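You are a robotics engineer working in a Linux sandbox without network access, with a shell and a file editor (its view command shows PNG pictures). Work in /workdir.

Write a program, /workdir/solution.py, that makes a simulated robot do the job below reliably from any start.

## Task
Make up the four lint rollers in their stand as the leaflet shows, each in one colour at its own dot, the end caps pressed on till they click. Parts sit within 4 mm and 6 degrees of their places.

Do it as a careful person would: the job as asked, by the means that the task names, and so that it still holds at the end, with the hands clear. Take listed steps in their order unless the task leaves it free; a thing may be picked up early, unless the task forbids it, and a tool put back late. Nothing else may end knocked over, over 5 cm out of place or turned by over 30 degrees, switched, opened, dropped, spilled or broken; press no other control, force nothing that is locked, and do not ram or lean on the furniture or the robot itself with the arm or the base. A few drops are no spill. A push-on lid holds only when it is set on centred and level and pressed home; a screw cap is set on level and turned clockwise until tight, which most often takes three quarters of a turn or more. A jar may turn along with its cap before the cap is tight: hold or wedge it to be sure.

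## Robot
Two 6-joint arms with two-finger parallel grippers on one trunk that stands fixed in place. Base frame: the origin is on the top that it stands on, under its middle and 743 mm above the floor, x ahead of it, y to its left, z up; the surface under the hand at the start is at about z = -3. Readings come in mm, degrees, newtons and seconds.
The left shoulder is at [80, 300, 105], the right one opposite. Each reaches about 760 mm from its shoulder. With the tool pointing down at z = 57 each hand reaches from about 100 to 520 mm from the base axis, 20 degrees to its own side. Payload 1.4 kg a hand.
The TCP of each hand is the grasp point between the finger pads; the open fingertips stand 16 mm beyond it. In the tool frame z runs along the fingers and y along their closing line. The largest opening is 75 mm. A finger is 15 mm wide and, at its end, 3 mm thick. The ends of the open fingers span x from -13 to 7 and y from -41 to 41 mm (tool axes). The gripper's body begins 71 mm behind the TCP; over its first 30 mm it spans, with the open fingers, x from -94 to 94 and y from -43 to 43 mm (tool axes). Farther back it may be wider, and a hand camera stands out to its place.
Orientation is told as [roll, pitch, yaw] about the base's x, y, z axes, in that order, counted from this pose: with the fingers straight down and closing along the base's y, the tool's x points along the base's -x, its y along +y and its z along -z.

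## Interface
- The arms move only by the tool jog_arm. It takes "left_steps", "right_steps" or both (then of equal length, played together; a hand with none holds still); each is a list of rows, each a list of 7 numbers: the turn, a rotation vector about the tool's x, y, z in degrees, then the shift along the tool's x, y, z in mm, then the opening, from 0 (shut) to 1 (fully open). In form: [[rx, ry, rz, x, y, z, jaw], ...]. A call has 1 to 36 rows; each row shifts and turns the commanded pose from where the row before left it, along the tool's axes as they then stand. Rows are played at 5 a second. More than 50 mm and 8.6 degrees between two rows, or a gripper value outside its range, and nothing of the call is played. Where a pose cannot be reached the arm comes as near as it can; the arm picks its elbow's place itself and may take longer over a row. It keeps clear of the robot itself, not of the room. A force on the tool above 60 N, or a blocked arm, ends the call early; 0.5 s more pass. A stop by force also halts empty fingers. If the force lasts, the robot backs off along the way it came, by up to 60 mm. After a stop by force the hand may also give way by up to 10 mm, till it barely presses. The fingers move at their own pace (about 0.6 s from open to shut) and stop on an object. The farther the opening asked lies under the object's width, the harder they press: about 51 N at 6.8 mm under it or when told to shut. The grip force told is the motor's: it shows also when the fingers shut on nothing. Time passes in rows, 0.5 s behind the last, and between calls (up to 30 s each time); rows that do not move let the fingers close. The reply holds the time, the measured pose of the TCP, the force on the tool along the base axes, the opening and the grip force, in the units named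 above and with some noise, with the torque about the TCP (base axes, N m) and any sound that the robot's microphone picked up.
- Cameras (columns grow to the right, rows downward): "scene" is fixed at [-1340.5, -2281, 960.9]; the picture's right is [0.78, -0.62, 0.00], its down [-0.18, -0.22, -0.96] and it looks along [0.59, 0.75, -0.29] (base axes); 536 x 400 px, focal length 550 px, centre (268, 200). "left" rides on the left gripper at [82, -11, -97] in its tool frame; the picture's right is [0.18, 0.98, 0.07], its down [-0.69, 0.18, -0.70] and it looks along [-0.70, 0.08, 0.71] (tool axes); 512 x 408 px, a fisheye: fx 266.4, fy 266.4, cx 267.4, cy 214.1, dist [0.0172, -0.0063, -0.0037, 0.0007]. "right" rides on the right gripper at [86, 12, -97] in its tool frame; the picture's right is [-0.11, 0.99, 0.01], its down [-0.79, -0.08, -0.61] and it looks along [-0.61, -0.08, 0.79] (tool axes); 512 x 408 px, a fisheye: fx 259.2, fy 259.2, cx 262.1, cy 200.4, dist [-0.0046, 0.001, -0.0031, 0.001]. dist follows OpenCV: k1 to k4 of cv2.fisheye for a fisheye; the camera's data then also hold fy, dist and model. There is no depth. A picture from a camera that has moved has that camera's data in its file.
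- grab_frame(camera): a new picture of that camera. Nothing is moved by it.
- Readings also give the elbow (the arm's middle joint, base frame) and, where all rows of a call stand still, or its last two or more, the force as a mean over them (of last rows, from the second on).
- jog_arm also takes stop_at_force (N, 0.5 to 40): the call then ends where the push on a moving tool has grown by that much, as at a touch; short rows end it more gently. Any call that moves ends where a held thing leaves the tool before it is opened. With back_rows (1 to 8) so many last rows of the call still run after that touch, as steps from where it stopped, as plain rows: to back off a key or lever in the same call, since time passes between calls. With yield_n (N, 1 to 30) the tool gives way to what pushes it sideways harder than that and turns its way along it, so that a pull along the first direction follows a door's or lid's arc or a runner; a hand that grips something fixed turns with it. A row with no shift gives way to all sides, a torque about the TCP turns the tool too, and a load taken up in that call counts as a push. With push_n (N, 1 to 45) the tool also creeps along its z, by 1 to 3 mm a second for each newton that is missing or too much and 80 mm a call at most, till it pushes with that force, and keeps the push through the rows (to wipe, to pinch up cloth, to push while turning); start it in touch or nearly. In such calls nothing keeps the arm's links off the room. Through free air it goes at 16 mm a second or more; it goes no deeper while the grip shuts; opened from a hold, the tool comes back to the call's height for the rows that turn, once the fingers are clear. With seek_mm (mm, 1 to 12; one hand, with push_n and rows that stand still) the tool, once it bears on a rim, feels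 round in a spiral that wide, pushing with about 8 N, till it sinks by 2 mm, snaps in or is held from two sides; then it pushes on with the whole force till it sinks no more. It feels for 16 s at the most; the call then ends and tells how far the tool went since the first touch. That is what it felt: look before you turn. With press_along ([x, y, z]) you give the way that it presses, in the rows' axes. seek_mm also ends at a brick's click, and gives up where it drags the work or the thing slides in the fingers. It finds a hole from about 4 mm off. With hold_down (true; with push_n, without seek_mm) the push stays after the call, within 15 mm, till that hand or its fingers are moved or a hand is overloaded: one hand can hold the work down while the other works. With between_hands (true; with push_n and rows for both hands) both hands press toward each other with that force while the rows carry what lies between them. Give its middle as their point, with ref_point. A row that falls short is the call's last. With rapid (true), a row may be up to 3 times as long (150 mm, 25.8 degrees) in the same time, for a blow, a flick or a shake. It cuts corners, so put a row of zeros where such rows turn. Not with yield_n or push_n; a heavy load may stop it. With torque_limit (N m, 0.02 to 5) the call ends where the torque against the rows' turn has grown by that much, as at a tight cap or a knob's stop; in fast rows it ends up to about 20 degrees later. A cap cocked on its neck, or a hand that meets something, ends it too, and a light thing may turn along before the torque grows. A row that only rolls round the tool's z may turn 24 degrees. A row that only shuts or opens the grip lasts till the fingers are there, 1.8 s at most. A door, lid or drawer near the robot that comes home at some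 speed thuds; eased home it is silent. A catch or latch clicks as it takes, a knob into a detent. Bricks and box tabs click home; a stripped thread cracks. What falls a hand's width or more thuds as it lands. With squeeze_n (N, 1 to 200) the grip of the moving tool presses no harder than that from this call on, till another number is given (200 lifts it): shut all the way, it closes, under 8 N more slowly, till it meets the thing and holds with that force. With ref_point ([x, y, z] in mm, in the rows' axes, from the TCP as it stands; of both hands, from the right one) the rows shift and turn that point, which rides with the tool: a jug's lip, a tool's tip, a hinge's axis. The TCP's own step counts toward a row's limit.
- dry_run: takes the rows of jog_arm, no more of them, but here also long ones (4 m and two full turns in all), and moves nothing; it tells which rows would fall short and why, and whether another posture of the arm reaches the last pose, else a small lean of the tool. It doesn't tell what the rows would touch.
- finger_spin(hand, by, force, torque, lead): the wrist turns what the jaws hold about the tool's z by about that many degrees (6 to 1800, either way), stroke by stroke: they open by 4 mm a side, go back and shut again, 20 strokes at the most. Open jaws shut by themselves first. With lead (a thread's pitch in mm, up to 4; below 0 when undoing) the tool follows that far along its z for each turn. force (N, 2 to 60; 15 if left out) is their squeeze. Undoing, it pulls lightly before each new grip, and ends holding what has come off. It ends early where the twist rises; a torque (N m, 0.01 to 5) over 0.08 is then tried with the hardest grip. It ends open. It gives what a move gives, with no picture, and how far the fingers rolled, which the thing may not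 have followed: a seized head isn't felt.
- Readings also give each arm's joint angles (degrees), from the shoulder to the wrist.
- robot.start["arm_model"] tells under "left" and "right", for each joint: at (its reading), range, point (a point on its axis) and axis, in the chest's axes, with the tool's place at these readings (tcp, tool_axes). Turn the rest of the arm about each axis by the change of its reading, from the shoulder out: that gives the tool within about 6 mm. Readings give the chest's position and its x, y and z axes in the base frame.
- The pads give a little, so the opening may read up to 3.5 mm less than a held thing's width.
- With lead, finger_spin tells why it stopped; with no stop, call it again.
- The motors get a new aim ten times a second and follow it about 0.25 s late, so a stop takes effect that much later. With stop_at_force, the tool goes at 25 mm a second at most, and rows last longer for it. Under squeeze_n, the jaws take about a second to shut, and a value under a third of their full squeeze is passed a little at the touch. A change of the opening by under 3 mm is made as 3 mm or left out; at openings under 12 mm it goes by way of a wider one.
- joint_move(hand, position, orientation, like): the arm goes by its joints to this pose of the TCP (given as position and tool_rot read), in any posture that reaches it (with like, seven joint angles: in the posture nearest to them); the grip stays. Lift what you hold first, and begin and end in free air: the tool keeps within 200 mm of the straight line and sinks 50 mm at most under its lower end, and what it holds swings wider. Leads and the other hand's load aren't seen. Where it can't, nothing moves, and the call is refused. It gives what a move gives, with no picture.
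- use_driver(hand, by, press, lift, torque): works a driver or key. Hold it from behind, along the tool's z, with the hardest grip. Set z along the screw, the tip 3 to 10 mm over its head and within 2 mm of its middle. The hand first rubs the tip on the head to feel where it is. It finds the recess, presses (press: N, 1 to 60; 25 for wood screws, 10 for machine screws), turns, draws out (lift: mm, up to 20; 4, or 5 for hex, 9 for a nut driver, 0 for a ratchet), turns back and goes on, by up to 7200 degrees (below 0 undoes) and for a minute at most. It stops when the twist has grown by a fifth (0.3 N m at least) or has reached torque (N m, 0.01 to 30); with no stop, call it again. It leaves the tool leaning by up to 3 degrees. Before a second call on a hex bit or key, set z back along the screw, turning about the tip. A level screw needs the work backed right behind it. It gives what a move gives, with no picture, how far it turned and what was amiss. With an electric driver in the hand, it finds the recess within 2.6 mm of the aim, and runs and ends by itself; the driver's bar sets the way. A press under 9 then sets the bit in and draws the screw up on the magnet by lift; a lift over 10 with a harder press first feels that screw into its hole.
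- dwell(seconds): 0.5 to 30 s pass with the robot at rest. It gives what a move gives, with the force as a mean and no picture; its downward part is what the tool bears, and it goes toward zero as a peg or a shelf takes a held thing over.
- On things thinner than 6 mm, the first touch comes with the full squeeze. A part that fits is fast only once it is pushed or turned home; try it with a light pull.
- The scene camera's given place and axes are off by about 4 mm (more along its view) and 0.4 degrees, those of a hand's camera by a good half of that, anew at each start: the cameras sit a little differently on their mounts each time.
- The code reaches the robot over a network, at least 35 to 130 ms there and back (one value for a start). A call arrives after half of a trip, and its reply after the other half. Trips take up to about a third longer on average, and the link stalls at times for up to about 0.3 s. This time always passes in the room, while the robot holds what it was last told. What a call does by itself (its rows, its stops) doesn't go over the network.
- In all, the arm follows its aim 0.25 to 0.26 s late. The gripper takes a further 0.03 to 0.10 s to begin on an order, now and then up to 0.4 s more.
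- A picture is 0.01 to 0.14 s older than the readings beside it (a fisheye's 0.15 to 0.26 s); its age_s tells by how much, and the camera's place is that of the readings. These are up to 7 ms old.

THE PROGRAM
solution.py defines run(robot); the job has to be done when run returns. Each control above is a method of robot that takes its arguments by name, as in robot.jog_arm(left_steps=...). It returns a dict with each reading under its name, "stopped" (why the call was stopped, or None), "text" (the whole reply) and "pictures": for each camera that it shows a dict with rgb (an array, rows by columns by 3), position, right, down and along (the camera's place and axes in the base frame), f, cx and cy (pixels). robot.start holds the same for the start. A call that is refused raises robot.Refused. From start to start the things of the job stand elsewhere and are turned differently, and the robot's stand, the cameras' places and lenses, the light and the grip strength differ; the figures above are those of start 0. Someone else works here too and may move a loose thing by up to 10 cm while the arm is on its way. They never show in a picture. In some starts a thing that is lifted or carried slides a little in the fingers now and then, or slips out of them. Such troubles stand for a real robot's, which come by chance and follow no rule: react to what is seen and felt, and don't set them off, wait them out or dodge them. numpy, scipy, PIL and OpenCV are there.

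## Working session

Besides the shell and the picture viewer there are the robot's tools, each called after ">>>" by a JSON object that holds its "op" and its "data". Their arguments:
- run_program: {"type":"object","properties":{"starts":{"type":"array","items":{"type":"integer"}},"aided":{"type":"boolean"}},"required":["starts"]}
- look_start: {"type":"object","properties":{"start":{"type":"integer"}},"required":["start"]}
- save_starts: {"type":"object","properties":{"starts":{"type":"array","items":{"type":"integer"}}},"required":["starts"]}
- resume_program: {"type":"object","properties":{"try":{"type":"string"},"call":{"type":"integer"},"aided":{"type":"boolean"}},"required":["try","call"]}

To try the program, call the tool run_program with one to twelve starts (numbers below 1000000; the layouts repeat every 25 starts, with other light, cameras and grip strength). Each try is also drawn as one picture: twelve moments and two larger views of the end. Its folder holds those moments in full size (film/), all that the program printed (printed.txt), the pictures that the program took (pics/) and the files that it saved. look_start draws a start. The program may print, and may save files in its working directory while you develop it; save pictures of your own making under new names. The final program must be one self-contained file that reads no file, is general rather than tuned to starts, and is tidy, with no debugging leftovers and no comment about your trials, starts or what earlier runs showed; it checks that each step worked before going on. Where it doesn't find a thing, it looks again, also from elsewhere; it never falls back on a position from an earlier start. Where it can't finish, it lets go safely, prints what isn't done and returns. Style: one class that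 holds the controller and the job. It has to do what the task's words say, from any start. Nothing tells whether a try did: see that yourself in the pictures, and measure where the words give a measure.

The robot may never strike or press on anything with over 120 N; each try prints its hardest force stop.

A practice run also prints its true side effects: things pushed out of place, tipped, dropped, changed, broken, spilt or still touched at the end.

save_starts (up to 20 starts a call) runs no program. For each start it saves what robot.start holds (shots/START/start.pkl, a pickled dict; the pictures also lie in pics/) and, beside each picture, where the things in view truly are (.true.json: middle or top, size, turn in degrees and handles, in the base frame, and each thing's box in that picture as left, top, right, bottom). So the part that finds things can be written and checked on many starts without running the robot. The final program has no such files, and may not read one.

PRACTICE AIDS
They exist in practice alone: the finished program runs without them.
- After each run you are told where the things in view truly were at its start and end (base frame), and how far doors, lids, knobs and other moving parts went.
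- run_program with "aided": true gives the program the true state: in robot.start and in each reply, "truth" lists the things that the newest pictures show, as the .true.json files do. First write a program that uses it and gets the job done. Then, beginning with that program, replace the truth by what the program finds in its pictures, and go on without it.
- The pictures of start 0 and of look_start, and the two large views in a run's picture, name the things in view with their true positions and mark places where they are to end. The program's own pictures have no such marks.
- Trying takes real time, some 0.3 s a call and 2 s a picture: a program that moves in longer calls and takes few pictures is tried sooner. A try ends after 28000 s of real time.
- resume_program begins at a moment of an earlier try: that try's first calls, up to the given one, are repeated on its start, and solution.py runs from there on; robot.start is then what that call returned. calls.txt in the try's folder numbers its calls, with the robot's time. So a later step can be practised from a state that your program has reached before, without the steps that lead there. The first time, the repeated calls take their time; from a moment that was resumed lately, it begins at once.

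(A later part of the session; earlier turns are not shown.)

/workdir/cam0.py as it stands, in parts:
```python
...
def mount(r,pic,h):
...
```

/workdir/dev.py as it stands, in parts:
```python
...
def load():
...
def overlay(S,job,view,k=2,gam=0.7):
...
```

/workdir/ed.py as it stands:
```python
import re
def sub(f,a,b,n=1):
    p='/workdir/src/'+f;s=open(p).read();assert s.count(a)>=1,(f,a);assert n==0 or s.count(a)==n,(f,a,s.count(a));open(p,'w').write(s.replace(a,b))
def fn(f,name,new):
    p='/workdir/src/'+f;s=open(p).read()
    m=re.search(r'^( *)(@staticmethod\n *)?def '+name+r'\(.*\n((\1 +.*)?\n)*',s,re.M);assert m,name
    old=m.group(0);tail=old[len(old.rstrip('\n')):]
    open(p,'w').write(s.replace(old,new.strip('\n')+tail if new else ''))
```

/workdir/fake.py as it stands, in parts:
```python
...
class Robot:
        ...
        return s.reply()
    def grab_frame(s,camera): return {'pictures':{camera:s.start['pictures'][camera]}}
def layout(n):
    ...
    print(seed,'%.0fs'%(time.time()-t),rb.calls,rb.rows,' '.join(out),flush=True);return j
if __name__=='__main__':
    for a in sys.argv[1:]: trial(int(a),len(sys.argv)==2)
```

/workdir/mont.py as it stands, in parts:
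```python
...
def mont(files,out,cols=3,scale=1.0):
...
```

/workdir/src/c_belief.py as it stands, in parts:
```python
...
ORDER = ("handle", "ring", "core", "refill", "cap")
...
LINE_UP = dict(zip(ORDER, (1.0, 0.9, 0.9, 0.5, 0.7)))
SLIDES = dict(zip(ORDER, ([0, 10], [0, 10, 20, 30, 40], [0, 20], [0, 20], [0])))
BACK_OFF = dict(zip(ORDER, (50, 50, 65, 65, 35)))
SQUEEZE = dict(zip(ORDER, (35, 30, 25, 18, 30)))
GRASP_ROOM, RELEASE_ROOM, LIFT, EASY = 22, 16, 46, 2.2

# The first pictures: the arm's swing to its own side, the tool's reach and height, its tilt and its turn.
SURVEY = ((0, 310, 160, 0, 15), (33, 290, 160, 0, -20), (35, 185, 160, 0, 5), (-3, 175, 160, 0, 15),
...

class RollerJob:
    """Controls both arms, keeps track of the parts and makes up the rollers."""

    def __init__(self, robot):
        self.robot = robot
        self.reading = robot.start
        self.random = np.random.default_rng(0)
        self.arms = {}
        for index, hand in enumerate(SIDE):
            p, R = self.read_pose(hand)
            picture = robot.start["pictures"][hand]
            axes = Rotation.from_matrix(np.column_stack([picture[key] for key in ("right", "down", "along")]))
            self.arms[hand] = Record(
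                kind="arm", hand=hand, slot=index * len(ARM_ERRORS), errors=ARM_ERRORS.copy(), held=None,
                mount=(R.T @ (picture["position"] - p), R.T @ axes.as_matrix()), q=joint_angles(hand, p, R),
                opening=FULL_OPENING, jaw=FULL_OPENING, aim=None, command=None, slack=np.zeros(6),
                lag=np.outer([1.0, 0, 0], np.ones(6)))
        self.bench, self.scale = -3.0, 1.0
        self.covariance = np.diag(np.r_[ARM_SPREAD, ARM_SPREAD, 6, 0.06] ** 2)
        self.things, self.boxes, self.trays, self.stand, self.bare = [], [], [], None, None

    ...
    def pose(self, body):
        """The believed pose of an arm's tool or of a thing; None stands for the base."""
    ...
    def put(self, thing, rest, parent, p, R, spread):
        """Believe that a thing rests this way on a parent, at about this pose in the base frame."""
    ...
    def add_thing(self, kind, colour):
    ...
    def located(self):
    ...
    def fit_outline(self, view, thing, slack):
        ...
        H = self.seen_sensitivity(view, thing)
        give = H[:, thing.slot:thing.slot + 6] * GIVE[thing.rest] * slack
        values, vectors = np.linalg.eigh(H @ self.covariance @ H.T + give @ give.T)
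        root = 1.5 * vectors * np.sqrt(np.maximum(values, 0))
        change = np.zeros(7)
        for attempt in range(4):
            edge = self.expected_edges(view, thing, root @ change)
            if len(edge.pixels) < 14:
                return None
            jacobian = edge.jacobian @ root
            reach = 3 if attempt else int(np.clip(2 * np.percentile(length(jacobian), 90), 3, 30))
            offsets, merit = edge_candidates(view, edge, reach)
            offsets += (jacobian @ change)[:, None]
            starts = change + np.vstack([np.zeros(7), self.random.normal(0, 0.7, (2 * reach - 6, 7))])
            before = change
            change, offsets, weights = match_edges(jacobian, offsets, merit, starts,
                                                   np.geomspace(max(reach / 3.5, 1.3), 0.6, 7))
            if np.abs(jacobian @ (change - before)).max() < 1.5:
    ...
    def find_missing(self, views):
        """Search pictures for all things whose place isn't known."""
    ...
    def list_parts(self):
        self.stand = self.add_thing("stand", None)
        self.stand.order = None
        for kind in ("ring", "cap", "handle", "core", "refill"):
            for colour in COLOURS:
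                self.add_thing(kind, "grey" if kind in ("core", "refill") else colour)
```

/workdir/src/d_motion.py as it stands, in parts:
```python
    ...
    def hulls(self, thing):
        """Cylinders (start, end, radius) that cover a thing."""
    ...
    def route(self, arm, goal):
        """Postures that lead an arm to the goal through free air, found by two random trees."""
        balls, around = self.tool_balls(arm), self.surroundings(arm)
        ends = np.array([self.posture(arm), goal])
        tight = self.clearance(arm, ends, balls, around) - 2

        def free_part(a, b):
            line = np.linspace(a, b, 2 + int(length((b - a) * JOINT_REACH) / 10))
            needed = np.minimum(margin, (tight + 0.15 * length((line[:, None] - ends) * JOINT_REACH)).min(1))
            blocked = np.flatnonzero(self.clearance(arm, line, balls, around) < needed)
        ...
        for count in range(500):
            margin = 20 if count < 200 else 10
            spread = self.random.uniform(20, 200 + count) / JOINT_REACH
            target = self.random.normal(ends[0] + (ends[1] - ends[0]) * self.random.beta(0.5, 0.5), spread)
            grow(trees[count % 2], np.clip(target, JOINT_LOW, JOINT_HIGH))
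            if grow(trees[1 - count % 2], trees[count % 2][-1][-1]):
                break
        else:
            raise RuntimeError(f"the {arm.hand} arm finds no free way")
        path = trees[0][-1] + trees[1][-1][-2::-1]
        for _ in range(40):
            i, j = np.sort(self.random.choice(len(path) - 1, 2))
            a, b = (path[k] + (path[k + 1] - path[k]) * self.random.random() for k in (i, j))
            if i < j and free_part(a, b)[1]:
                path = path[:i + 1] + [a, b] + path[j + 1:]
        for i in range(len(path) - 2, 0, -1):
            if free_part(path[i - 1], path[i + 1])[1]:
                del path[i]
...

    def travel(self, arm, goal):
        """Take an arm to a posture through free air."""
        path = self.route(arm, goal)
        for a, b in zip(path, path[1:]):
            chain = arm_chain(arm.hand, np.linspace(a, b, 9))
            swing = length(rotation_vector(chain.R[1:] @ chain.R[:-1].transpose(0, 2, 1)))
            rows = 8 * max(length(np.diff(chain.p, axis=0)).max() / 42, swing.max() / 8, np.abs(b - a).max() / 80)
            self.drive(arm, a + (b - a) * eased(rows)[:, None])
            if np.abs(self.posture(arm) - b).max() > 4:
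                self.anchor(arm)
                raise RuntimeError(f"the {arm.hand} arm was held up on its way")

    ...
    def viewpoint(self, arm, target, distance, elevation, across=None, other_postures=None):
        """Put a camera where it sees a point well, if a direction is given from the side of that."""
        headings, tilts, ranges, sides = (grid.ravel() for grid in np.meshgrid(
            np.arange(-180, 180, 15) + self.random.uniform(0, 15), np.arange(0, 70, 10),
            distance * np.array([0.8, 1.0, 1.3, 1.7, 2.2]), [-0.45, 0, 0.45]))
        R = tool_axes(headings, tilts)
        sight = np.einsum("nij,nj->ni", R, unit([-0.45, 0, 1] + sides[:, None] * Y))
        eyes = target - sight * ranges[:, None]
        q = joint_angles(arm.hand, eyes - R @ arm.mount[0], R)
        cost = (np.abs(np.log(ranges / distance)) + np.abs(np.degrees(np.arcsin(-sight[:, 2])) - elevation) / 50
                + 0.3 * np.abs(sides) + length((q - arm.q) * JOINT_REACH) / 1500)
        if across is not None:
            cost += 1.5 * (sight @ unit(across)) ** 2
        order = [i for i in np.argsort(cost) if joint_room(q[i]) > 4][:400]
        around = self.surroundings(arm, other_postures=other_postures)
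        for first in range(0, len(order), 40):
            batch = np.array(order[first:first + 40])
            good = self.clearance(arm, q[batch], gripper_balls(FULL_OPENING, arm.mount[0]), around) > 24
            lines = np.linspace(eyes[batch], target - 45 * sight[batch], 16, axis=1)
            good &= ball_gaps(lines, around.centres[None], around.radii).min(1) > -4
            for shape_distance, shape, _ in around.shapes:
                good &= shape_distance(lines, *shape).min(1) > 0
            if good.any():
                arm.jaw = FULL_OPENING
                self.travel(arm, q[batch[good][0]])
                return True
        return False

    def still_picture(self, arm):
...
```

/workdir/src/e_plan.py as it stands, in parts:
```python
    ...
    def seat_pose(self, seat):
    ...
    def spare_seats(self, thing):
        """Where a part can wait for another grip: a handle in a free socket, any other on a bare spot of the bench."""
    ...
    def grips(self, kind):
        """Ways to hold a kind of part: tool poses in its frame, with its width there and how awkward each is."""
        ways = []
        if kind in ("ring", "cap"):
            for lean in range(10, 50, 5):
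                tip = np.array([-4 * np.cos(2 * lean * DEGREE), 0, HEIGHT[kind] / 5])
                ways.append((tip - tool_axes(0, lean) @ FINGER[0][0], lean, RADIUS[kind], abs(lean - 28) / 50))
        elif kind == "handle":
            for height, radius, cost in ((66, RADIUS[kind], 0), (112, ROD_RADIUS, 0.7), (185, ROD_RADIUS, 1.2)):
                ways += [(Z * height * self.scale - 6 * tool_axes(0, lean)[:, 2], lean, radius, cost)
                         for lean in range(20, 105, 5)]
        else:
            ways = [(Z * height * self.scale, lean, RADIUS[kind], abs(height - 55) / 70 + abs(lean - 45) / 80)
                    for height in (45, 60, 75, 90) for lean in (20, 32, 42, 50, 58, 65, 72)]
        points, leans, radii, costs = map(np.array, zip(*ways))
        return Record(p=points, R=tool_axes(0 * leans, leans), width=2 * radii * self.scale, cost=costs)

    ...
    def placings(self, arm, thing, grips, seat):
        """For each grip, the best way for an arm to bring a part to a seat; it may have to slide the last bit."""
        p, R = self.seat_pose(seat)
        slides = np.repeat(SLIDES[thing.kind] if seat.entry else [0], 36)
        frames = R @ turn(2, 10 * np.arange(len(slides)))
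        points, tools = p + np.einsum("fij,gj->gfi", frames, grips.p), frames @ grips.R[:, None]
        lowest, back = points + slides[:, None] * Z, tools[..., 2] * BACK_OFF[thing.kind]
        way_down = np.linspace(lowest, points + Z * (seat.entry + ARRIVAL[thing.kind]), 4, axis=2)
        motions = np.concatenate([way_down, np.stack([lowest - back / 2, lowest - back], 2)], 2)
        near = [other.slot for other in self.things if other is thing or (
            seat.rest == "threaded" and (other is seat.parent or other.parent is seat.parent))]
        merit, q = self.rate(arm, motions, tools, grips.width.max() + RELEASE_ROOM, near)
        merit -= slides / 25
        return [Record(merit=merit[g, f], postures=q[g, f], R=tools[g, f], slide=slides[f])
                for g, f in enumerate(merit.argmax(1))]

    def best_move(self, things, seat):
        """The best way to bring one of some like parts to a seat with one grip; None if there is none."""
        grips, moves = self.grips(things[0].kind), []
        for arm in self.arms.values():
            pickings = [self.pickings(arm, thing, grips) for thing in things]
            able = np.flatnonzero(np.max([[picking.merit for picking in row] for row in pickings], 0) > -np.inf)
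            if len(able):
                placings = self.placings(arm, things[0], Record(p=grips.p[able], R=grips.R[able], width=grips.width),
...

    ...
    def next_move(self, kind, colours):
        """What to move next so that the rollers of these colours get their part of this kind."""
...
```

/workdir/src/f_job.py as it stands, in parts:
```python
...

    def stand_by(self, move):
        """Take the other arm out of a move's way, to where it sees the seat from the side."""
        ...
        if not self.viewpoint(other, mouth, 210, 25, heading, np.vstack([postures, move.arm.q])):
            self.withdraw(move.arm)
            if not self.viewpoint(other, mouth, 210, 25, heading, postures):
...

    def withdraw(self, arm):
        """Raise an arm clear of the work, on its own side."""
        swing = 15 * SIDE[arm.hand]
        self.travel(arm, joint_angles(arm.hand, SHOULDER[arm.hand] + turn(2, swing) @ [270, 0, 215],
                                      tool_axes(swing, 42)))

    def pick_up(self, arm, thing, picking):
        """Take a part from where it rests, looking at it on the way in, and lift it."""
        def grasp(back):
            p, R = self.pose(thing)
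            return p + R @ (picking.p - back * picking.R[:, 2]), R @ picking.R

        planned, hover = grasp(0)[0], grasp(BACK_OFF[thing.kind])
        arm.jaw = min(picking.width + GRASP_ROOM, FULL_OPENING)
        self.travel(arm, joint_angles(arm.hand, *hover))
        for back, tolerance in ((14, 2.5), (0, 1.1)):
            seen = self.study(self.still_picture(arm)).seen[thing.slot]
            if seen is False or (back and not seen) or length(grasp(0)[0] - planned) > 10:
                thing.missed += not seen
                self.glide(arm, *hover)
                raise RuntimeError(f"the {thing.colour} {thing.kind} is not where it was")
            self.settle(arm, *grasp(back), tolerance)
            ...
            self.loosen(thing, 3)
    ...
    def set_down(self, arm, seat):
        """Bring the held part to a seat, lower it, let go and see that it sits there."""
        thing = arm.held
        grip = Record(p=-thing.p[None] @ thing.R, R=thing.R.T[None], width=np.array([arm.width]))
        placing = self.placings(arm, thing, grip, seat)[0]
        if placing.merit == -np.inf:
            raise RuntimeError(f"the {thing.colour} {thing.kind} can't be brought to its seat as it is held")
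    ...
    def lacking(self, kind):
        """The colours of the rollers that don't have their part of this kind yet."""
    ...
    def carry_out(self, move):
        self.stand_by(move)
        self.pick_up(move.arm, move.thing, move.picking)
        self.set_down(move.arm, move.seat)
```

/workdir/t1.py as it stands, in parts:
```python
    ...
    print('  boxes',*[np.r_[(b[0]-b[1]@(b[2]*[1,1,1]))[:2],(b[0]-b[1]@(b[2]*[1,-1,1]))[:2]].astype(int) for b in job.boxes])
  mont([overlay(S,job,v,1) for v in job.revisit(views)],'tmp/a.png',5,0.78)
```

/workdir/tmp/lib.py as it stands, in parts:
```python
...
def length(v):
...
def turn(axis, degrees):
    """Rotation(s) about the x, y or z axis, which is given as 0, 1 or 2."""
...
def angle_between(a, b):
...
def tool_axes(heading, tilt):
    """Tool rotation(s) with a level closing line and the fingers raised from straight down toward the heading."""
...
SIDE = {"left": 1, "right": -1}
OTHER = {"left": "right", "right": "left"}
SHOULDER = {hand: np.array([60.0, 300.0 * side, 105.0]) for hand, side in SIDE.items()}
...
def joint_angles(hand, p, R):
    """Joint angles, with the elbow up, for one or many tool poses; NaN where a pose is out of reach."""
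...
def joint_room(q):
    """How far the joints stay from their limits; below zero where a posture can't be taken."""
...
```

```bash
cd /workdir && export OMP_NUM_THREADS=1 && python - <<'EOF'
from ed import *
D,E,F='d_motion.py','e_plan.py','f_job.py'
sub(E,"abs(lean - 28) / 50","abs(lean - 35) / 60")
sub(E,"merit -= slides / 25","merit -= (slides - slides.min()) / 25")
sub('c_belief.py',"[0, 10, 20, 30, 40]","[10, 20, 30, 40]")
sub(D,'''            raise RuntimeError(f"the {arm.hand} arm finds no free way")
        path =''','''            return None
        path =''')
sub(D,'''        """Postures that lead an arm to the goal through free air, found by two random trees."""''','''        """Postures that lead an arm to the goal through free air, found by two random trees; else None."""''')
sub(D,'''    def travel(self, arm, goal):
        """Take an arm to a posture through free air."""
        path = self.route(arm, goal)
''','''    def withdraw(self, arm):
        """Raise an arm clear of the work, on its own side."""
        swing = 15 * SIDE[arm.hand]
        p = SHOULDER[arm.hand] + turn(2, swing) @ [270, 0, 215]
        self.travel(arm, joint_angles(arm.hand, p, tool_axes(swing, 42)), precedence=False)

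    def travel(self, arm, goal, precedence=True):
        """Take an arm to a posture through free air; if it has precedence, the other arm makes way where it must."""
        if joint_room(goal) < -6:
            raise RuntimeError(f"a pose is out of the {arm.hand} arm's reach")
        path = self.route(arm, goal)
        if path is None and precedence:
            self.withdraw(self.arms[OTHER[arm.hand]])
            path = self.route(arm, goal)
        if path is None:
            raise RuntimeError(f"the {arm.hand} arm finds no free way")
''')
fn(F,'withdraw','')
fn(F,'stand_by','''
    def stand_by(self, arm, seat, placing, postures):
        """Take the other arm out of the way of this one's postures, to where it sees the seat from the side."""
        other = self.arms[OTHER[arm.hand]]
        mouth, heading = self.seat_pose(seat)[0] + Z * seat.entry, np.cross(placing.R[:, 1], Z)
        if not self.viewpoint(other, mouth, 210, 25, heading, np.vstack([postures, placing.postures, arm.q])):
            self.withdraw(other)
''')
sub(F,"self.stand_by(move)\n","self.stand_by(move.arm, move.seat, move.placing, move.picking.postures)\n")
sub(F,'''        self.study(self.still_picture(arm))
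        if seat.entry:
''','''        self.study(self.still_picture(arm))
        if seat.entry:
            if self.arms[OTHER[arm.hand]].watched is None:
                self.stand_by(arm, seat, placing, arm.q)
''')
sub(D,'''        for a, b in zip(path, path[1:]):
''','''        arm.watched = None
        for a, b in zip(path, path[1:]):
''')
sub(D,'''                self.travel(arm, q[batch[good][0]])
''','''                self.travel(arm, q[batch[good][0]])
                arm.watched = target
''')
sub(D,"order = [i for i in np.argsort(cost) if joint_room(q[i]) > 4][:400]","able = (joint_room(q) > 4) & (np.minimum(eyes, eyes - R @ arm.mount[0])[:, 2] > self.bench + 150)\n        order = np.flatnonzero(able)[np.argsort(cost[able])][:400]")
sub(D,"batch = np.array(order[first:first + 40])","batch = order[first:first + 40]")
sub('c_belief.py',"slack=np.zeros(6),\n","slack=np.zeros(6), watched=None,\n")
open('/workdir/src/d_motion.py','a').write('''
    def look_at(self, place):
        """A studied picture of a place from the nearer camera that can get a view of it; else None."""
        for arm in sorted(self.arms.values(), key=lambda arm: abs(length(place - SHOULDER[arm.hand]) - 330)):
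            if self.viewpoint(arm, place, 250, self.random.uniform(45, 75), self.random.normal(size=3) * [1, 1, 0]):
                return self.study(self.still_picture(arm))
        return None

    def search(self):
        """Find the things that have gone missing: where they were, round about there, and all over the bench."""
        places, views = [], []
        for thing in self.located():
            if thing.missed >= 2:
                place = np.mean([hull[:2] for hull in self.hulls(thing)], (0, 1))
                views += filter(None, [self.look_at(place)])
                if thing.missed:
                    thing.rest = thing.seat = None
                    places += [place * [1, 1, 0] + turn(2, 137.5 * k) @ X * 45 * np.sqrt(k) for k in range(7)]
        for place in places + [np.array(spot, float) for spot in 2 * SEARCH]:
            if all(thing.rest for thing in self.things):
                return
            views += filter(None, [self.look_at(place)])
            self.find_missing(views[-5:])
        missing = [f"{thing.colour} {thing.kind}" for thing in self.things if not thing.rest]
        if missing:
            raise RuntimeError("not found: " + ", ".join(missing))
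''')
sub('c_belief.py','''

class RollerJob''','''SEARCH = [(x, y, 0) for y in (120, 280, -30, -190, 400, -380, -540) for x in (120, 280, 440, 590)
          if x < 500 or y > 0]


class RollerJob''')
sub('c_belief.py','self.add_thing("stand", None)','self.add_thing("stand", "black")')
open('/workdir/src/f_job.py','a').write('''
    def put_back(self, arm):
        """Free a hand after a setback: set down what it still holds, or note that this has slipped out."""
        thing = arm.held
        if arm.opening < arm.width - 6:
            arm.held = None
            self.put(thing, "lying", None, self.pose(thing)[0] * [1, 1, 0], np.eye(3), np.ones(6))
            thing.missed = 2
            return
        for seat in self.spare_seats(thing):
            if self.placing_as_held(arm, seat).merit > -np.inf:
                self.set_down(arm, seat)
                return
        raise RuntimeError(f"there is no place to set down the {thing.colour} {thing.kind}")

    def work(self):
        """Fit the parts in the leaflet's order, and take up again after each setback."""
        self.survey()
        setbacks = 0
        for _ in range(60):
            try:
                for arm in self.arms.values():
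                    if arm.held:
                        self.put_back(arm)
                self.search()
                kind = next((kind for kind in ORDER if self.lacking(kind)), None)
                if not kind:
                    return
                self.carry_out(self.next_move(kind, self.lacking(kind)))
            except RuntimeError as setback:
                print("Setback:", setback)
                setbacks += 1
                if setbacks > SETBACKS:
                    raise
''')
sub(F,'''        grip = Record(p=-thing.p[None] @ thing.R, R=thing.R.T[None], width=np.array([arm.width]))
        placing = self.placings(arm, thing, grip, seat)[0]
''','''        placing = self.placing_as_held(arm, seat)
''')
sub(E,'''    def best_move(''','''    def placing_as_held(self, arm, seat):
        grip = Record(p=-arm.held.p[None] @ arm.held.R, R=arm.held.R.T[None], width=np.array([arm.width]))
        return self.placings(arm, arm.held, grip, seat)[0]

    def best_move(''')
sub('c_belief.py',"LIFT, EASY = 22, 16, 46, 2.2","LIFT, EASY, SETBACKS = 22, 16, 46, 2.2, 16")
EOF
cat > w_dev.py <<'EOF'

import pickle,time,traceback,os
np.set_printoptions(precision=2,suppress=True,linewidth=200)
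SETBACKS=3;RESUME=None
class Proxy:
    def __init__(s,robot): s.r=robot;s.n=0;s.start=robot.start;s.Refused=robot.Refused
    def __getattr__(s,name):
        def call(**k):
            s.n+=1;r=getattr(s.r,name)(**k)
            extra=[l for l in r['text'].split('\n') if l and not l.startswith(('t:','left_','right_','chest','left joints','right joints','stops so'))] if name!='grab_frame' else []
            if extra: P('  !!',name,*extra)
            return r
        return call
def P(*a): print(RB.n,*a,file=LOG,flush=True)
def nm(t): return t.colour[0]+t.kind+(str(t.slot//6%4) if t.colour=='grey' else '')
class Dev(RollerJob):
    def picture(s,arm):
        pic=s.robot.grab_frame(camera=arm.hand)['pictures'][arm.hand];rb=s.robot;s.robot=Record(grab_frame=lambda camera:{'pictures':{camera:pic}})
        v=super().picture(arm);s.robot=rb;v.n=RB.n
        if len(SV)<22 and not RESUME:
            SV.append(dict(h=arm.hand,r=s.reading,pic=pic,slack=arm.slack))
            if len(SV)==22: pickle.dump(dict(log=SV,start=RB.start),open('log.pkl','wb'))
        else: pickle.dump((s.state(False),arm.hand,pic),open('v%04d.pkl'%RB.n,'wb'))
        return v
    def state(s,full=True): return {k:v for k,v in vars(s).items() if k!='robot' and (full or k!='bare')}
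    def survey(s):
        if RESUME:
            vars(s).update(pickle.load(open(RESUME,'rb')));RB.n=int(RESUME[-8:-4]);return
        super().survey();P('SURVEY bench %.1f scale %.3f'%(s.bench,s.scale),'missing',[nm(t) for t in s.things if not t.rest])
    def study(s,v):
        super().study(v);h=[a.held for a in s.arms.values() if a.held]
        P('  look',v.arm.hand,'seen',sum(x is True for x in v.seen.values()),'missed',*[nm(t) for t in s.things if v.seen.get(t.slot) is False],
          *([('| held',v.seen[h[0].slot]),h[0].p,h[0].R[:,2]] if h else []));return v
    def carry_out(s,m):
        pickle.dump(s.state(),open('c%04d.pkl'%RB.n,'wb'))
        P('MOVE t=%.0f real=%.0f'%(s.reading['t'],time.time()-T0),nm(m.thing),m.arm.hand,m.seat.name or m.seat.place,'merit %.1f lean %.0f h %.0f slide %d'%(m.merit,angle_between(m.picking.R[:,2],-Z),m.picking.p[2],m.placing.slide),m.thing.p.round(),m.placing.postures[0].round())
        try: super().carry_out(m)
        except RuntimeError as e: P('SETBACK',e,[f.name for f in traceback.extract_tb(e.__traceback__)]);raise
        P(' placed',*s.offset_from(m.seat,m.thing),'tilt %.1f'%angle_between(s.pose(m.thing)[1][:,2],Z))
    def set_jaws(s,arm,*a):
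        super().set_jaws(arm,*a);P(' jaws',np.array(a),arm.opening,s.reading[arm.hand+'_gripper_force'])
    def glide(s,arm,p,R,*a,**k):
        super().glide(arm,p,R,*a,**k);P('   glide',p.round(1),'err',(s.pose(arm)[0]-p).round(1),'F',s.reading[arm.hand+'_contact_force'])
    def offset_from(s,seat,thing):
        r=super().offset_from(seat,thing);P('    over mouth %.1f'%(r[0]-seat.entry),r[1][:2]);return r
def run(robot):
    global RB,LOG,SV,T0
    RB,LOG,SV,T0=Proxy(robot),open('log.txt','w'),[],time.time()
    j=Dev(RB)
    try: j.run() if hasattr(j,'run') else j.work()
    except Exception as e: P(traceback.format_exc());print('EXC',repr(e))
    pickle.dump(j.state(),open('c%04d.pkl'%RB.n,'wb'));P('END real=%.0f'%(time.time()-T0))
EOF
cat > show.py <<'EOF'
"""show.py run n1 n2 ... : overlays of logged pictures (after studying them)"""
from dev import *
from mont import mont
import os
S=load()
def at(d,n):
    fs=sorted(glob.glob(d+'/v*.pkl'));f=min(fs,key=lambda f:abs(int(f[-8:-4])-n))
    st,h,pic=pickle.load(open(f,'rb'));j=S.RollerJob.__new__(S.RollerJob);vars(j).update(st);j.robot=S.Record(grab_frame=lambda camera:{'pictures':{camera:pic}})
    return j,j.picture(j.arms[h])
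def rd(x): return glob.glob('/workdir/runs/'+(x.replace('_','_start') if '_' in x else x+'*'))[0]
if __name__=='__main__':
    k=float(os.environ.get('K',1.5));ims=[]
    for n in sys.argv[2:]:
        j,v=at(rd(sys.argv[1]),int(n));j.study(v);im=overlay(S,j,v,k)[int(float(os.environ.get('TOP',100))*k):].copy();cv2.putText(im,n,(5,20),0,0.7,(0,0,255),2);ims.append(im)
    mont(ims,'tmp/a.png',min(len(ims),int(os.environ.get('C',2))),1)
EOF
sed -i "s/def grab_frame(s,camera): return {/def grab_frame(s,camera): return {'text':'',/" fake.py
(python fake.py 0 1 2 4 5 6 7 8 9 10 > tmp/o1 2>&1 & python fake.py 11 12 13 14 15 16 17 18 19 > tmp/o2 2>&1; wait; cat tmp/o1 tmp/o2 | cut -c1-230)
```

```text
0 11s 334 1469 | *r2.4 *r2.0 l3.2 l4.5 r4.0 r2.5 | l2.4 l2.8 r2.9 FAIL neither arm can bring the orange ring to its place @next_move,clearing_move
1 24s 712 3169 | r3.6 r3.6 r3.1 r3.1 | r3.1 l3.2 r3.2 l3.5 | r4.1 l4.1 r4.0 r3.9 | l4.2 l4.1 r4.3 l4.4 | l4.2 l4.5 l4.6 *l2.6 l4.6
2 42s 809 3647 | *r2.5 l4.4 *r2.3 l4.5 r3.5 r2.9 | r2.6 r2.8 r3.0 r3.1 | r4.2 r4.1 r4.2 l3.9 | l3.9 l4.2 r4.2 l4.4 | l4.4 l4.5 l4.6 *l2.8 r4.4
4 34s 755 3384 | r3.4 r3.3 r3.7 r2.9 | r2.8 r3.1 r3.4 *r2.4 l3.5 | r4.2 r4.1 r4.3 l4.2 | r3.7 l4.0 l4.1 r4.3 | r4.3 l4.4 r4.5 l4.6
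5 31s 760 3456 | r3.3 r3.2 r3.9 r3.5 | l2.8 r3.1 r3.2 *l2.4 r3.4 | r4.2 r4.2 r3.9 l4.4 | r3.8 l4.0 r4.2 l4.4 | r4.3 l4.4 r4.5 l4.6
6 13s 330 1480 | *r2.1 *r2.0 l3.0 l3.9 *r2.1 l3.6 r3.0 | r2.8 r2.9 FAIL neither arm can bring the red ring to its place @next_move,clearing_move
7 32s 791 3529 | *r1.6 l4.2 *r1.8 r4.2 r2.3 r2.7 | r2.9 r3.0 r3.3 r3.6 | r4.2 r4.1 r4.1 l4.3 | l3.9 r3.8 l4.2 r2.6 | l4.2 r4.4 l4.5 l4.6
8 23s 707 3091 | r3.5 r3.7 r2.6 r3.2 | r2.4 r3.0 r3.3 r3.5 | r4.1 r3.9 r3.8 l4.5 | l3.7 r3.7 l3.8 l4.0 | r4.0 l4.3 r4.6 l4.6
9 12s 348 1556 | *r2.1 r4.3 *r2.1 r4.4 r3.2 r3.3 | l3.0 l3.3 r3.4 FAIL neither arm can bring the orange ring to its place @next_move,clearing_move
10 6s 115 494 | r3.4 r3.7 FAIL neither arm can bring the orange handle to its place @next_move,clearing_move
11 33s 786 3462 | *r2.5 l4.1 r3.5 r3.1 r3.5 | r2.9 r3.3 r3.4 *l4.1 l3.1 | r3.8 r4.0 l4.4 r3.9 | l4.0 r4.1 l4.1 l4.3 | r4.4 l4.4 r4.5 l4.6
12 31s 810 3542 | *r2.3 l4.5 *r2.1 l4.4 r3.4 r2.9 | l3.2 r3.3 l3.5 r3.5 | l4.2 r4.2 l4.4 r4.5 | l3.9 r4.1 l4.2 l4.4 | r4.2 r4.4 l4.6 *l3.5 r4.5
13 28s 748 3403 | *r2.2 l4.2 r3.2 r2.8 r3.3 | r2.9 r3.0 r3.1 l3.5 | r4.2 r3.9 r3.8 l4.4 | r3.9 l2.9 l4.3 l4.4 | l4.3 l4.5 l4.5 l4.6
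14 32s 813 3562 | *r0.9 *r1.0 l4.2 l4.3 r2.9 r3.3 | r2.4 r2.5 r3.1 *l2.2 r3.2 | r4.2 r4.3 r4.5 l4.5 | r3.7 r3.9 l4.0 l4.4 | r4.5 r4.5 l4.5 l4.6
15 26s 780 3495 | *r1.7 *r1.7 l3.9 l4.2 r2.9 r2.9 | r2.7 l3.0 r3.2 l3.2 | r3.6 l3.6 l3.7 l4.3 | l3.7 r3.9 l4.1 l4.3 | r4.0 l4.4 l4.4 r4.4
16 32s 832 3701 | *r1.8 *r2.0 l4.2 l4.1 *r1.4 r3.5 r1.5 | r2.6 r3.4 r3.5 *l2.1 l3.1 | l4.1 r4.0 r4.1 r3.7 | r4.1 l4.0 l3.9 l4.4 | l4.2 r4.4 l4.6 r4.6
17 23s 720 3192 | r3.6 r3.5 r3.4 r3.7 | l2.5 r2.7 r2.9 l3.0 | l4.2 l4.0 l4.0 *l2.8 l4.1 | l4.0 l4.0 r4.0 l4.1 | l4.0 l4.4 r4.4 l4.6
18 7s 216 951 | *r2.3 *r2.1 l3.3 l4.1 r3.9 r2.6 FAIL the green handle can't be brought to its seat as it is held @carry_out,set_down
19 38s 829 3797 | *r2.0 *r2.7 l4.0 l4.1 r2.9 r3.4 | r2.3 l3.0 l3.5 *r2.3 r3.4 | r3.4 l3.7 l4.2 l4.3 | r3.3 l3.5 l4.2 l4.1 | r4.2 l4.6 l4.6 *l3.1 r4.1
```

```bash
cd /workdir && ls && wc -l src/* && cat src/a_geometry.py
```

```text
base.py
build.py
cam0.py
dev.py
ed.py
fake.py
kfit.py
kfit2.py
kin0.py
lay.py
mont.py
ortho.py
pics
runs
sfm.py
shots
show.py
solution.py
src
start0
t1.py
t2.py
tmp
w_dev.py
w_fr.py
w_survey.py
  312 src/a_geometry.py
  270 src/b_vision.py
  426 src/c_belief.py
  289 src/d_motion.py
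  168 src/e_plan.py
  172 src/f_job.py
 1637 total
"""Make up four lint rollers in their stand with a two-armed robot.

The order is the leaflet's: handles, guard rings, cores, refills, end caps.

The hand cameras first survey the bench. One Kalman filter then holds the poses of all parts together with the
errors of both arms, and every picture refines it by the outlines of the parts. Each part is looked at again before
it is taken, measured in the fingers, lined up over its seat with both cameras, lowered, and checked where it sits.

Lengths are in mm, angles in degrees and forces in newtons. A pose is a point p and a rotation matrix R.
"""
from types import SimpleNamespace as Record

import cv2
import numpy as np
from scipy.optimize import least_squares
from scipy.spatial import ConvexHull
from scipy.spatial.transform import Rotation

# ---------------------------------------------------------------------------------------------------- geometry

X, Y, Z = np.eye(3)
DEGREE = np.pi / 180
TOOL_DOWN = np.diag([-1.0, 1.0, -1.0])


def length(v):
    return np.sqrt(np.sum(np.square(v), axis=-1))


def unit(v):
    return v / (length(v)[..., None] + 1e-12)


def turn(axis, degrees):
    """Rotation(s) about the x, y or z axis, which is given as 0, 1 or 2."""
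    angle = np.radians(degrees)
    i, j = (axis + 1) % 3, (axis + 2) % 3
    R = np.zeros(np.shape(angle) + (3, 3))
    R[..., axis, axis] = 1
    R[..., i, i] = R[..., j, j] = np.cos(angle)
    R[..., j, i] = np.sin(angle)
    R[..., i, j] = -R[..., j, i]
    return R


def rotation(vector):
    return Rotation.from_rotvec(vector, degrees=True).as_matrix()


def rotation_vector(R):
    return Rotation.from_matrix(R).as_rotvec(degrees=True)


def angle_between(a, b):
    return np.degrees(np.arctan2(length(np.cross(a, b)), np.sum(a * b, axis=-1)))


def align(a, b):
    """The smallest rotation that takes direction a to direction b."""
    return rotation(unit(np.cross(a, b)) * angle_between(a, b))


def twist_map(origin, R, point):
    """Takes a small shift and turn of a frame, in the axes R, to the shift and turn of a point that rides on it."""
    M = np.zeros((6, 6))
    M[:3, :3] = M[3:, 3:] = R
    M[:3, 3:] = np.cross(R.T, point - origin).T * DEGREE
    return M


def eased(steps):
    """Shares of a way that is this many full steps long, with a gentle start and end."""
    count = int(np.ceil(steps + min(steps, 2) + 1e-6))
    speeds = np.minimum(np.minimum(np.arange(1, count + 1), np.arange(count, 0, -1)), 3)
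    return np.cumsum(speeds) / speeds.sum()


def tool_axes(heading, tilt):
    """Tool rotation(s) with a level closing line and the fingers raised from straight down toward the heading."""
    return turn(2, heading) @ turn(1, -np.asarray(tilt, float)) @ TOOL_DOWN


# ---------------------------------------------------------------------------------------------------- the arms

SIDE = {"left": 1, "right": -1}
OTHER = {"left": "right", "right": "left"}
SHOULDER = {hand: np.array([60.0, 300.0 * side, 105.0]) for hand, side in SIDE.items()}
SHOULDER_OFFSET, UPPER_ARM, FOREARM, WRIST = 20.0, 264.0, np.array([245.0, 0.0, 60.0]), 74.0
WRIST_TO_TCP = np.array([44.0, 0.0, 166.3])
FLANGE = turn(1, 90)
JOINT_LOW = np.array([-135.0, -80.0, -66.0, -84.0, -78.0, -112.0])
JOINT_HIGH = np.array([135.0, 112.0, 80.0, 85.0, 78.0, 112.0])
LINK_MASSES = (1.47, 0.98, 0.47, 0.4, 0.7)
JOINT_REACH = np.array([5.5, 5.5, 5.5, 4.5, 4.0, 3.0])
STIFFNESS = np.array([80.0, 80.0, 80.0, 10.0, 10.0, 10.0]) * DEGREE
FRICTION_LAG = np.array([0.28, 0.15, 0.25, 0.5, 0.55, 0.45])
LAG_PER_TORQUE = np.array([0.0, 0.11, 0.1, 0.35, 0.35, 0.35])
FULL_OPENING = 75.0
MAST = [(np.array(start, float), np.array(end, float), radius) for start, end, radius in (
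    ([-5, 0, -10], [-5, 0, 62], 60), ([0, 0, 0], [0, 0, 122], 48), ([0, 0, 115], [-140, 0, 500], 30))]

# Corners of the convex pieces of a finger (y counts from its pad) and of the palm, in the tool frame.
FINGER = (np.array([[7, 0, 16], [7, 3, 16], [-6, 0, 16], [-6, 3, 16], [7, 0, -70], [7, 30, -70], [7, 30, -46],
                    [-55, 0, -35], [-55, 10, -35], [-55, 0, -70], [-55, 23, -70]], float),
          np.array([[-55, 0, -35], [-55, 10, -35], [-55, 0, -70], [-55, 23, -70], [-102, 0, -52], [-102, 22, -52],
                    [-102, 0, -70], [-102, 22, -70]], float))
PALM = np.array([[x, y, z] for x in (-104, 8) for y in (-42, 42) for z in (-135, -63)], float)

# Balls (x, y, z, radius) that cover the links, each in the frame of its link.
LINK_BALLS = [np.array(balls, float) for balls in (
    [[0, 0, -65, 46], [20, 0, 0, 46]],
    [[0, 0, z, 43] for z in (55, 105, 155, 205)],
    [[0, 0, 0, 48], [45, 0, 55, 42]] + [[x, 0, 60, 37] for x in (95, 145, 195)],
    [[0, 0, 0, 40], [64, 0, 50, 35], [64, 0, 80, 36]])]
HAND_BALLS = np.array([[-44, 0, z, 32] for z in (-180, -145, -112)]
                      + [[x, y, -80, 19] for x in (-88, -48, -9) for y in (-24, 0, 24)], float)
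FINGER_BALLS = np.array([[3.5, 1.5, 12.5, 4], [-5, 1.5, 10, 4.5], [2, 3, 2, 5.5], [-13, 2.5, 0, 6], [0, 6, -12, 8],
                         [-24, 4, -14, 9], [-3, 12, -30, 12], [-38, 8, -33, 13], [-6, 17, -52, 16],
                         [-45, 12, -55, 16], [-86, 11, -61, 15]], float)


def arm_chain(hand, q):
    """Joint points, joint axes, link frames and tool pose for one or many sets of joint angles."""
    q = np.asarray(q, float)
    base = turn(2, q[..., 0])
    upper = base @ turn(1, q[..., 1])
    fore = upper @ turn(1, q[..., 2])
    wrist = fore @ turn(1, q[..., 3])
    R = wrist @ turn(2, -q[..., 4]) @ turn(0, q[..., 5]) @ FLANGE
    shoulder = SHOULDER[hand] + SHOULDER_OFFSET * base[..., 0]
    elbow = shoulder + UPPER_ARM * upper[..., 2]
    knuckle = elbow + fore @ FOREARM
    centre = knuckle + WRIST * wrist[..., 0]
    points = [np.broadcast_to(SHOULDER[hand], elbow.shape), shoulder, elbow, knuckle, centre, centre]
    axes = [base[..., 2], base[..., 1], base[..., 1], base[..., 1], -wrist[..., 2], R[..., 2]]
    return Record(points=np.stack(points, -2), axes=np.stack(axes, -2), frames=(base, upper, fore, wrist),
                  p=centre + R @ WRIST_TO_TCP, R=R)


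def joint_angles(hand, p, R):
    """Joint angles, with the elbow up, for one or many tool poses; NaN where a pose is out of reach."""
    centre = p - R @ WRIST_TO_TCP - SHOULDER[hand]
    swing = np.degrees(np.arctan2(centre[..., 1], centre[..., 0]))
    M = turn(2, -swing) @ R @ FLANGE.T
    sideways = -np.degrees(np.arcsin(np.clip(M[..., 1, 0], -1, 1)))
    pitch = np.degrees(np.arctan2(-M[..., 2, 0], M[..., 0, 0]))
    M = turn(2, sideways) @ turn(1, -pitch) @ M
    roll = np.degrees(np.arctan2(M[..., 2, 1], M[..., 1, 1]))
    out = length(centre[..., :2]) - SHOULDER_OFFSET - WRIST * np.cos(pitch * DEGREE)
    up = centre[..., 2] + WRIST * np.sin(pitch * DEGREE)
    fore = length(FOREARM)
    cosine = (out ** 2 + up ** 2 - UPPER_ARM ** 2 - fore ** 2) / (2 * UPPER_ARM * fore)
    bend = np.where(np.abs(cosine) <= 1, np.arccos(np.clip(cosine, -1, 1)), np.nan)
    shoulder = np.degrees(np.arctan2(out, up) - np.arctan2(fore * np.sin(bend), UPPER_ARM + fore * np.cos(bend)))
    elbow = np.degrees(bend + np.arctan2(FOREARM[2], FOREARM[0])) - 90
    return np.stack([swing, shoulder, elbow, pitch - shoulder - elbow, sideways, roll], -1)


def joint_room(q):
    """How far the joints stay from their limits; below zero where a posture can't be taken."""
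    return np.nan_to_num(np.minimum(q - JOINT_LOW, JOINT_HIGH - q), nan=-99).min(-1)


def arm_jacobian(chain, point):
    """Shift and turn of a point on the hand for one degree of each joint."""
    return np.vstack([np.cross(chain.axes, point - chain.points).T * DEGREE, chain.axes.T])


def gravity_torques(chain):
    """The torque (N m) that the arm's own weight puts on each joint."""
    points = chain.points
    centres = [*(points[1:5] + points[2:6]) / 2, points[5] + chain.R @ [20, 0, 80]]
    torques = np.zeros(6)
    for link, (centre, mass) in enumerate(zip(centres, LINK_MASSES), 2):
        torques[:link] -= 9.81e-3 * mass * np.cross(chain.axes, centre - points)[:link, 2]
    return torques


def gripper_pieces(opening):
    """Corners of the gripper's convex pieces in the tool frame."""
    return [(piece + Y * opening / 2) * [1, side, 1] for piece in FINGER for side in (1, -1)] + [PALM]


def gripper_balls(opening, camera):
    """Balls that cover the gripper and its camera in the tool frame; those of the fingers come last."""
    body = camera + [6, 0, -12]
    stalk = [[*np.array([-15, 0, -124]) * (1 - k) + body * k, 9] for k in (0.25, 0.45, 0.65)]
    fingers = [(FINGER_BALLS + [0, opening / 2, 0, 0]) * [1, side, 1, 1] for side in (1, -1)]
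    return np.vstack([HAND_BALLS, stalk, [[*body, 20]], *fingers])


def arm_balls(hand, q, tool_balls):
    """Centres (postures x balls x 3) and radii of the balls that cover an arm, from the shoulder out."""
    chain = arm_chain(hand, q)
    frames = [(chain.points[:, i], chain.frames[i], balls) for i, balls in enumerate(LINK_BALLS)]
    frames.append((chain.p, chain.R, tool_balls))
    centres = [p[:, None] + balls[:, :3] @ R.transpose(0, 2, 1) for p, R, balls in frames]
    return np.concatenate(centres, 1), np.concatenate([balls[:, 3] for _, _, balls in frames])


def cylinder_distance(points, start, end, radius):
    half = length(end - start) / 2
    offset = points - (start + end) / 2
    along = offset @ unit(end - start)
    side = np.sqrt(np.maximum(np.einsum("...i,...i", offset, offset) - along ** 2, 0)) - radius
    ends = np.abs(along) - half
    return np.where((side > 0) & (ends > 0), np.hypot(side, ends), np.maximum(side, ends))


def ball_gaps(points, centres, radii):
    """For rows of points, the distance from each to the nearest ball of the same row."""
    squares = np.sum(points ** 2, 2)[:, :, None] + np.sum(centres ** 2, 2)[:, None]
    return (np.sqrt(np.abs(squares - 2 * points @ centres.transpose(0, 2, 1))) - radii).min(2)


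def box_distance(points, centre, R, half):
    excess = np.abs((points - centre) @ R) - half
    return length(np.maximum(excess, 0)) + np.minimum(excess.max(-1), 0)


# ---------------------------------------------------------------------------------------------------- the parts

COLOURS = ("red", "orange", "green", "blue")
TINTS = ("grey", "bench", "wood") + COLOURS

# Sections (radius, height) of the parts, anticlockwise, for a kit of scale 1; the true scale is measured.
PROFILES = {kind: np.array(profile, float) for kind, profile in {
    "handle": [[0, 0], [9.3, 0], [10.8, 1.5], [11, 35], [12.9, 52], [13.5, 66], [13, 79], [11.3, 91], [4.8, 91],
               [4.7, 208], [2.6, 211], [0, 211]],
    "ring": [[5.7, 0], [24.5, 0], [24.5, 9.5], [5.7, 9.5]],
    "core": [[5.6, 0], [18.7, 0], [18.7, 99.7], [5.6, 99.7]],
    "refill": [[19.35, 0], [24, 0], [24, 101], [19.35, 101]],
    "cap": [[0, 0], [21, 0], [21, 14.5], [19.5, 16], [0, 16]],
    "socket": [[13.1, 9.7], [18.2, 9.7], [18.2, 41.2], [13.1, 41.2]],
    "dot": [[0, 9.7], [9.1, 9.7], [9.1, 9.9], [0, 9.9]]}.items()}
RADIUS = {kind: profile[:, 0].max() for kind, profile in PROFILES.items()}
HEIGHT = {kind: profile[:, 1].max() for kind, profile in PROFILES.items()}
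GRIP_LENGTH, ROD_RADIUS = 91.0, 4.8
STAND_HALF = np.array([159.0, 45.5, 4.85])
SOCKET_PITCH, SOCKET_ROW, DOT_ROW = 79.05, -9.0, 27.9


def socket_place(index):
    return np.array([(index - 1.5) * SOCKET_PITCH, SOCKET_ROW, 0.0])


def solids_of(thing):
    """The solids of revolution of a thing, each as its profile, its place in the thing's frame and its tint."""
    if thing.kind != "stand":
        return [(PROFILES[thing.kind], np.zeros(3), thing.colour)]
    dots = [(PROFILES["dot"], socket_place(i) + Y * (DOT_ROW - SOCKET_ROW), colour)
            for i, colour in enumerate(thing.order)]
    return dots + [(PROFILES["socket"], socket_place(i), "grey") for i in range(len(thing.order))]


def outline(profile, eye, spacing, with_creases):
    """Points, tangents and outward directions along the edges of a solid seen from eye, and which are creases."""
    edges = np.roll(profile, -1, 0) - profile
    normals = unit(edges[:, ::-1] * [1, -1])
    out, bearing = np.hypot(eye[0], eye[1]) + 1e-9, np.arctan2(eye[1], eye[0])
    level = normals[:, 1] * (eye[2] - profile[:, 1]) - normals[:, 0] * profile[:, 0]
    rows = []
    for i, (corner, edge, normal) in enumerate(zip(profile, edges, normals)):
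        if corner[0] > 0 and normals[i - 1] @ edge < 0:
            angles = np.linspace(0, 2 * np.pi, max(12, int(2 * np.pi * corner[0] / spacing)), endpoint=False) + 0.1
            before, after = (normals[k, 0] * out * np.cos(angles) + level[k] > 0 for k in (i - 1, i))
            crease = before & after & with_creases
            rows += [[angles[k], *corner, 0, 0, 1, *(normals[i - 1] + normal), crease[k]]
                     for k in np.flatnonzero((before != after) | crease)]
        if corner[0] > 0 and abs(level[i]) < abs(normal[0]) * out:
            angle, count = np.arccos(-level[i] / (normal[0] * out)), round(length(edge) / spacing)
            rows += [[side * angle, *(corner + edge * (k + 0.5) / count), *unit(edge), 0, *normal, False]
                     for side in (1, -1) for k in range(count)]
    rows = np.array(rows, float).reshape(-1, 9)
    frames = turn(2, np.degrees(rows[:, 0] + bearing))
    radial, around = frames[..., 0], frames[..., 1]
    return (radial * rows[:, 1:2] + Z * rows[:, 2:3], radial * rows[:, 3:4] + Z * rows[:, 4:5] + around * rows[:, 5:6],
            radial * rows[:, 6:7] + Z * rows[:, 7:8], rows[:, 8] > 0)


def hidden_by_solid(profile, eye, points):
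    """Which points a solid hides from the eye; all are given in the solid's frame."""
    edges = np.roll(profile, -1, 0) - profile
    nr, nz = unit(edges[:, ::-1] * [1, -1]).T
    rays = points - eye
    offset = nr * profile[:, 0] + nz * (profile[:, 1] - eye[2])
    a = nr ** 2 * np.sum(rays[:, :2] ** 2, 1)[:, None] - (nz * rays[:, 2:]) ** 2
    b = nr ** 2 * (rays[:, :2] @ eye[:2])[:, None] + offset * nz * rays[:, 2:]
    c = nr ** 2 * (eye[:2] @ eye[:2]) - offset ** 2
    root = np.sqrt(np.maximum(b * b - a * c, 0))
    t = np.stack([-b - root, -b + root]) / (a + 1e-12)
    hits = eye + t[..., None] * rays[:, None]
    dr, dz = np.hypot(hits[..., 0], hits[..., 1]) - profile[:, 0], hits[..., 2] - profile[:, 1]
    share = (dr * edges[:, 0] + dz * edges[:, 1]) / np.sum(edges ** 2, 1)
    on_face = (np.abs(nr * dr + nz * dz) < 0.02) & (share >= 0) & (share <= 1)
    return (on_face & (t > 0) & (t < 1 - 2 / length(rays)[:, None])).any((0, 2))


def hidden_by_piece(corners, eye, points, margin):
    """Which points a convex piece, grown by the margin, hides from the eye."""
    planes = ConvexHull(corners).equations
    rate = (points - eye) @ planes[:, :3].T
    t = -(planes[:, :3] @ eye + planes[:, 3] - margin) / (rate + 1e-12)
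    enter, leave = np.where(rate < 0, t, 0).max(1), np.where(rate > 0, t, 1).min(1)
    return (enter < leave) & (enter < 1 - 5 / length(points - eye))


def hidden_by_balls(centres, radii, eye, points):
    along = np.clip(unit(points - eye) @ (centres - eye).T, 0, length(points - eye)[:, None] - 8)
    return (length(eye + along[..., None] * unit(points - eye)[:, None] - centres) < radii).any(1)
```

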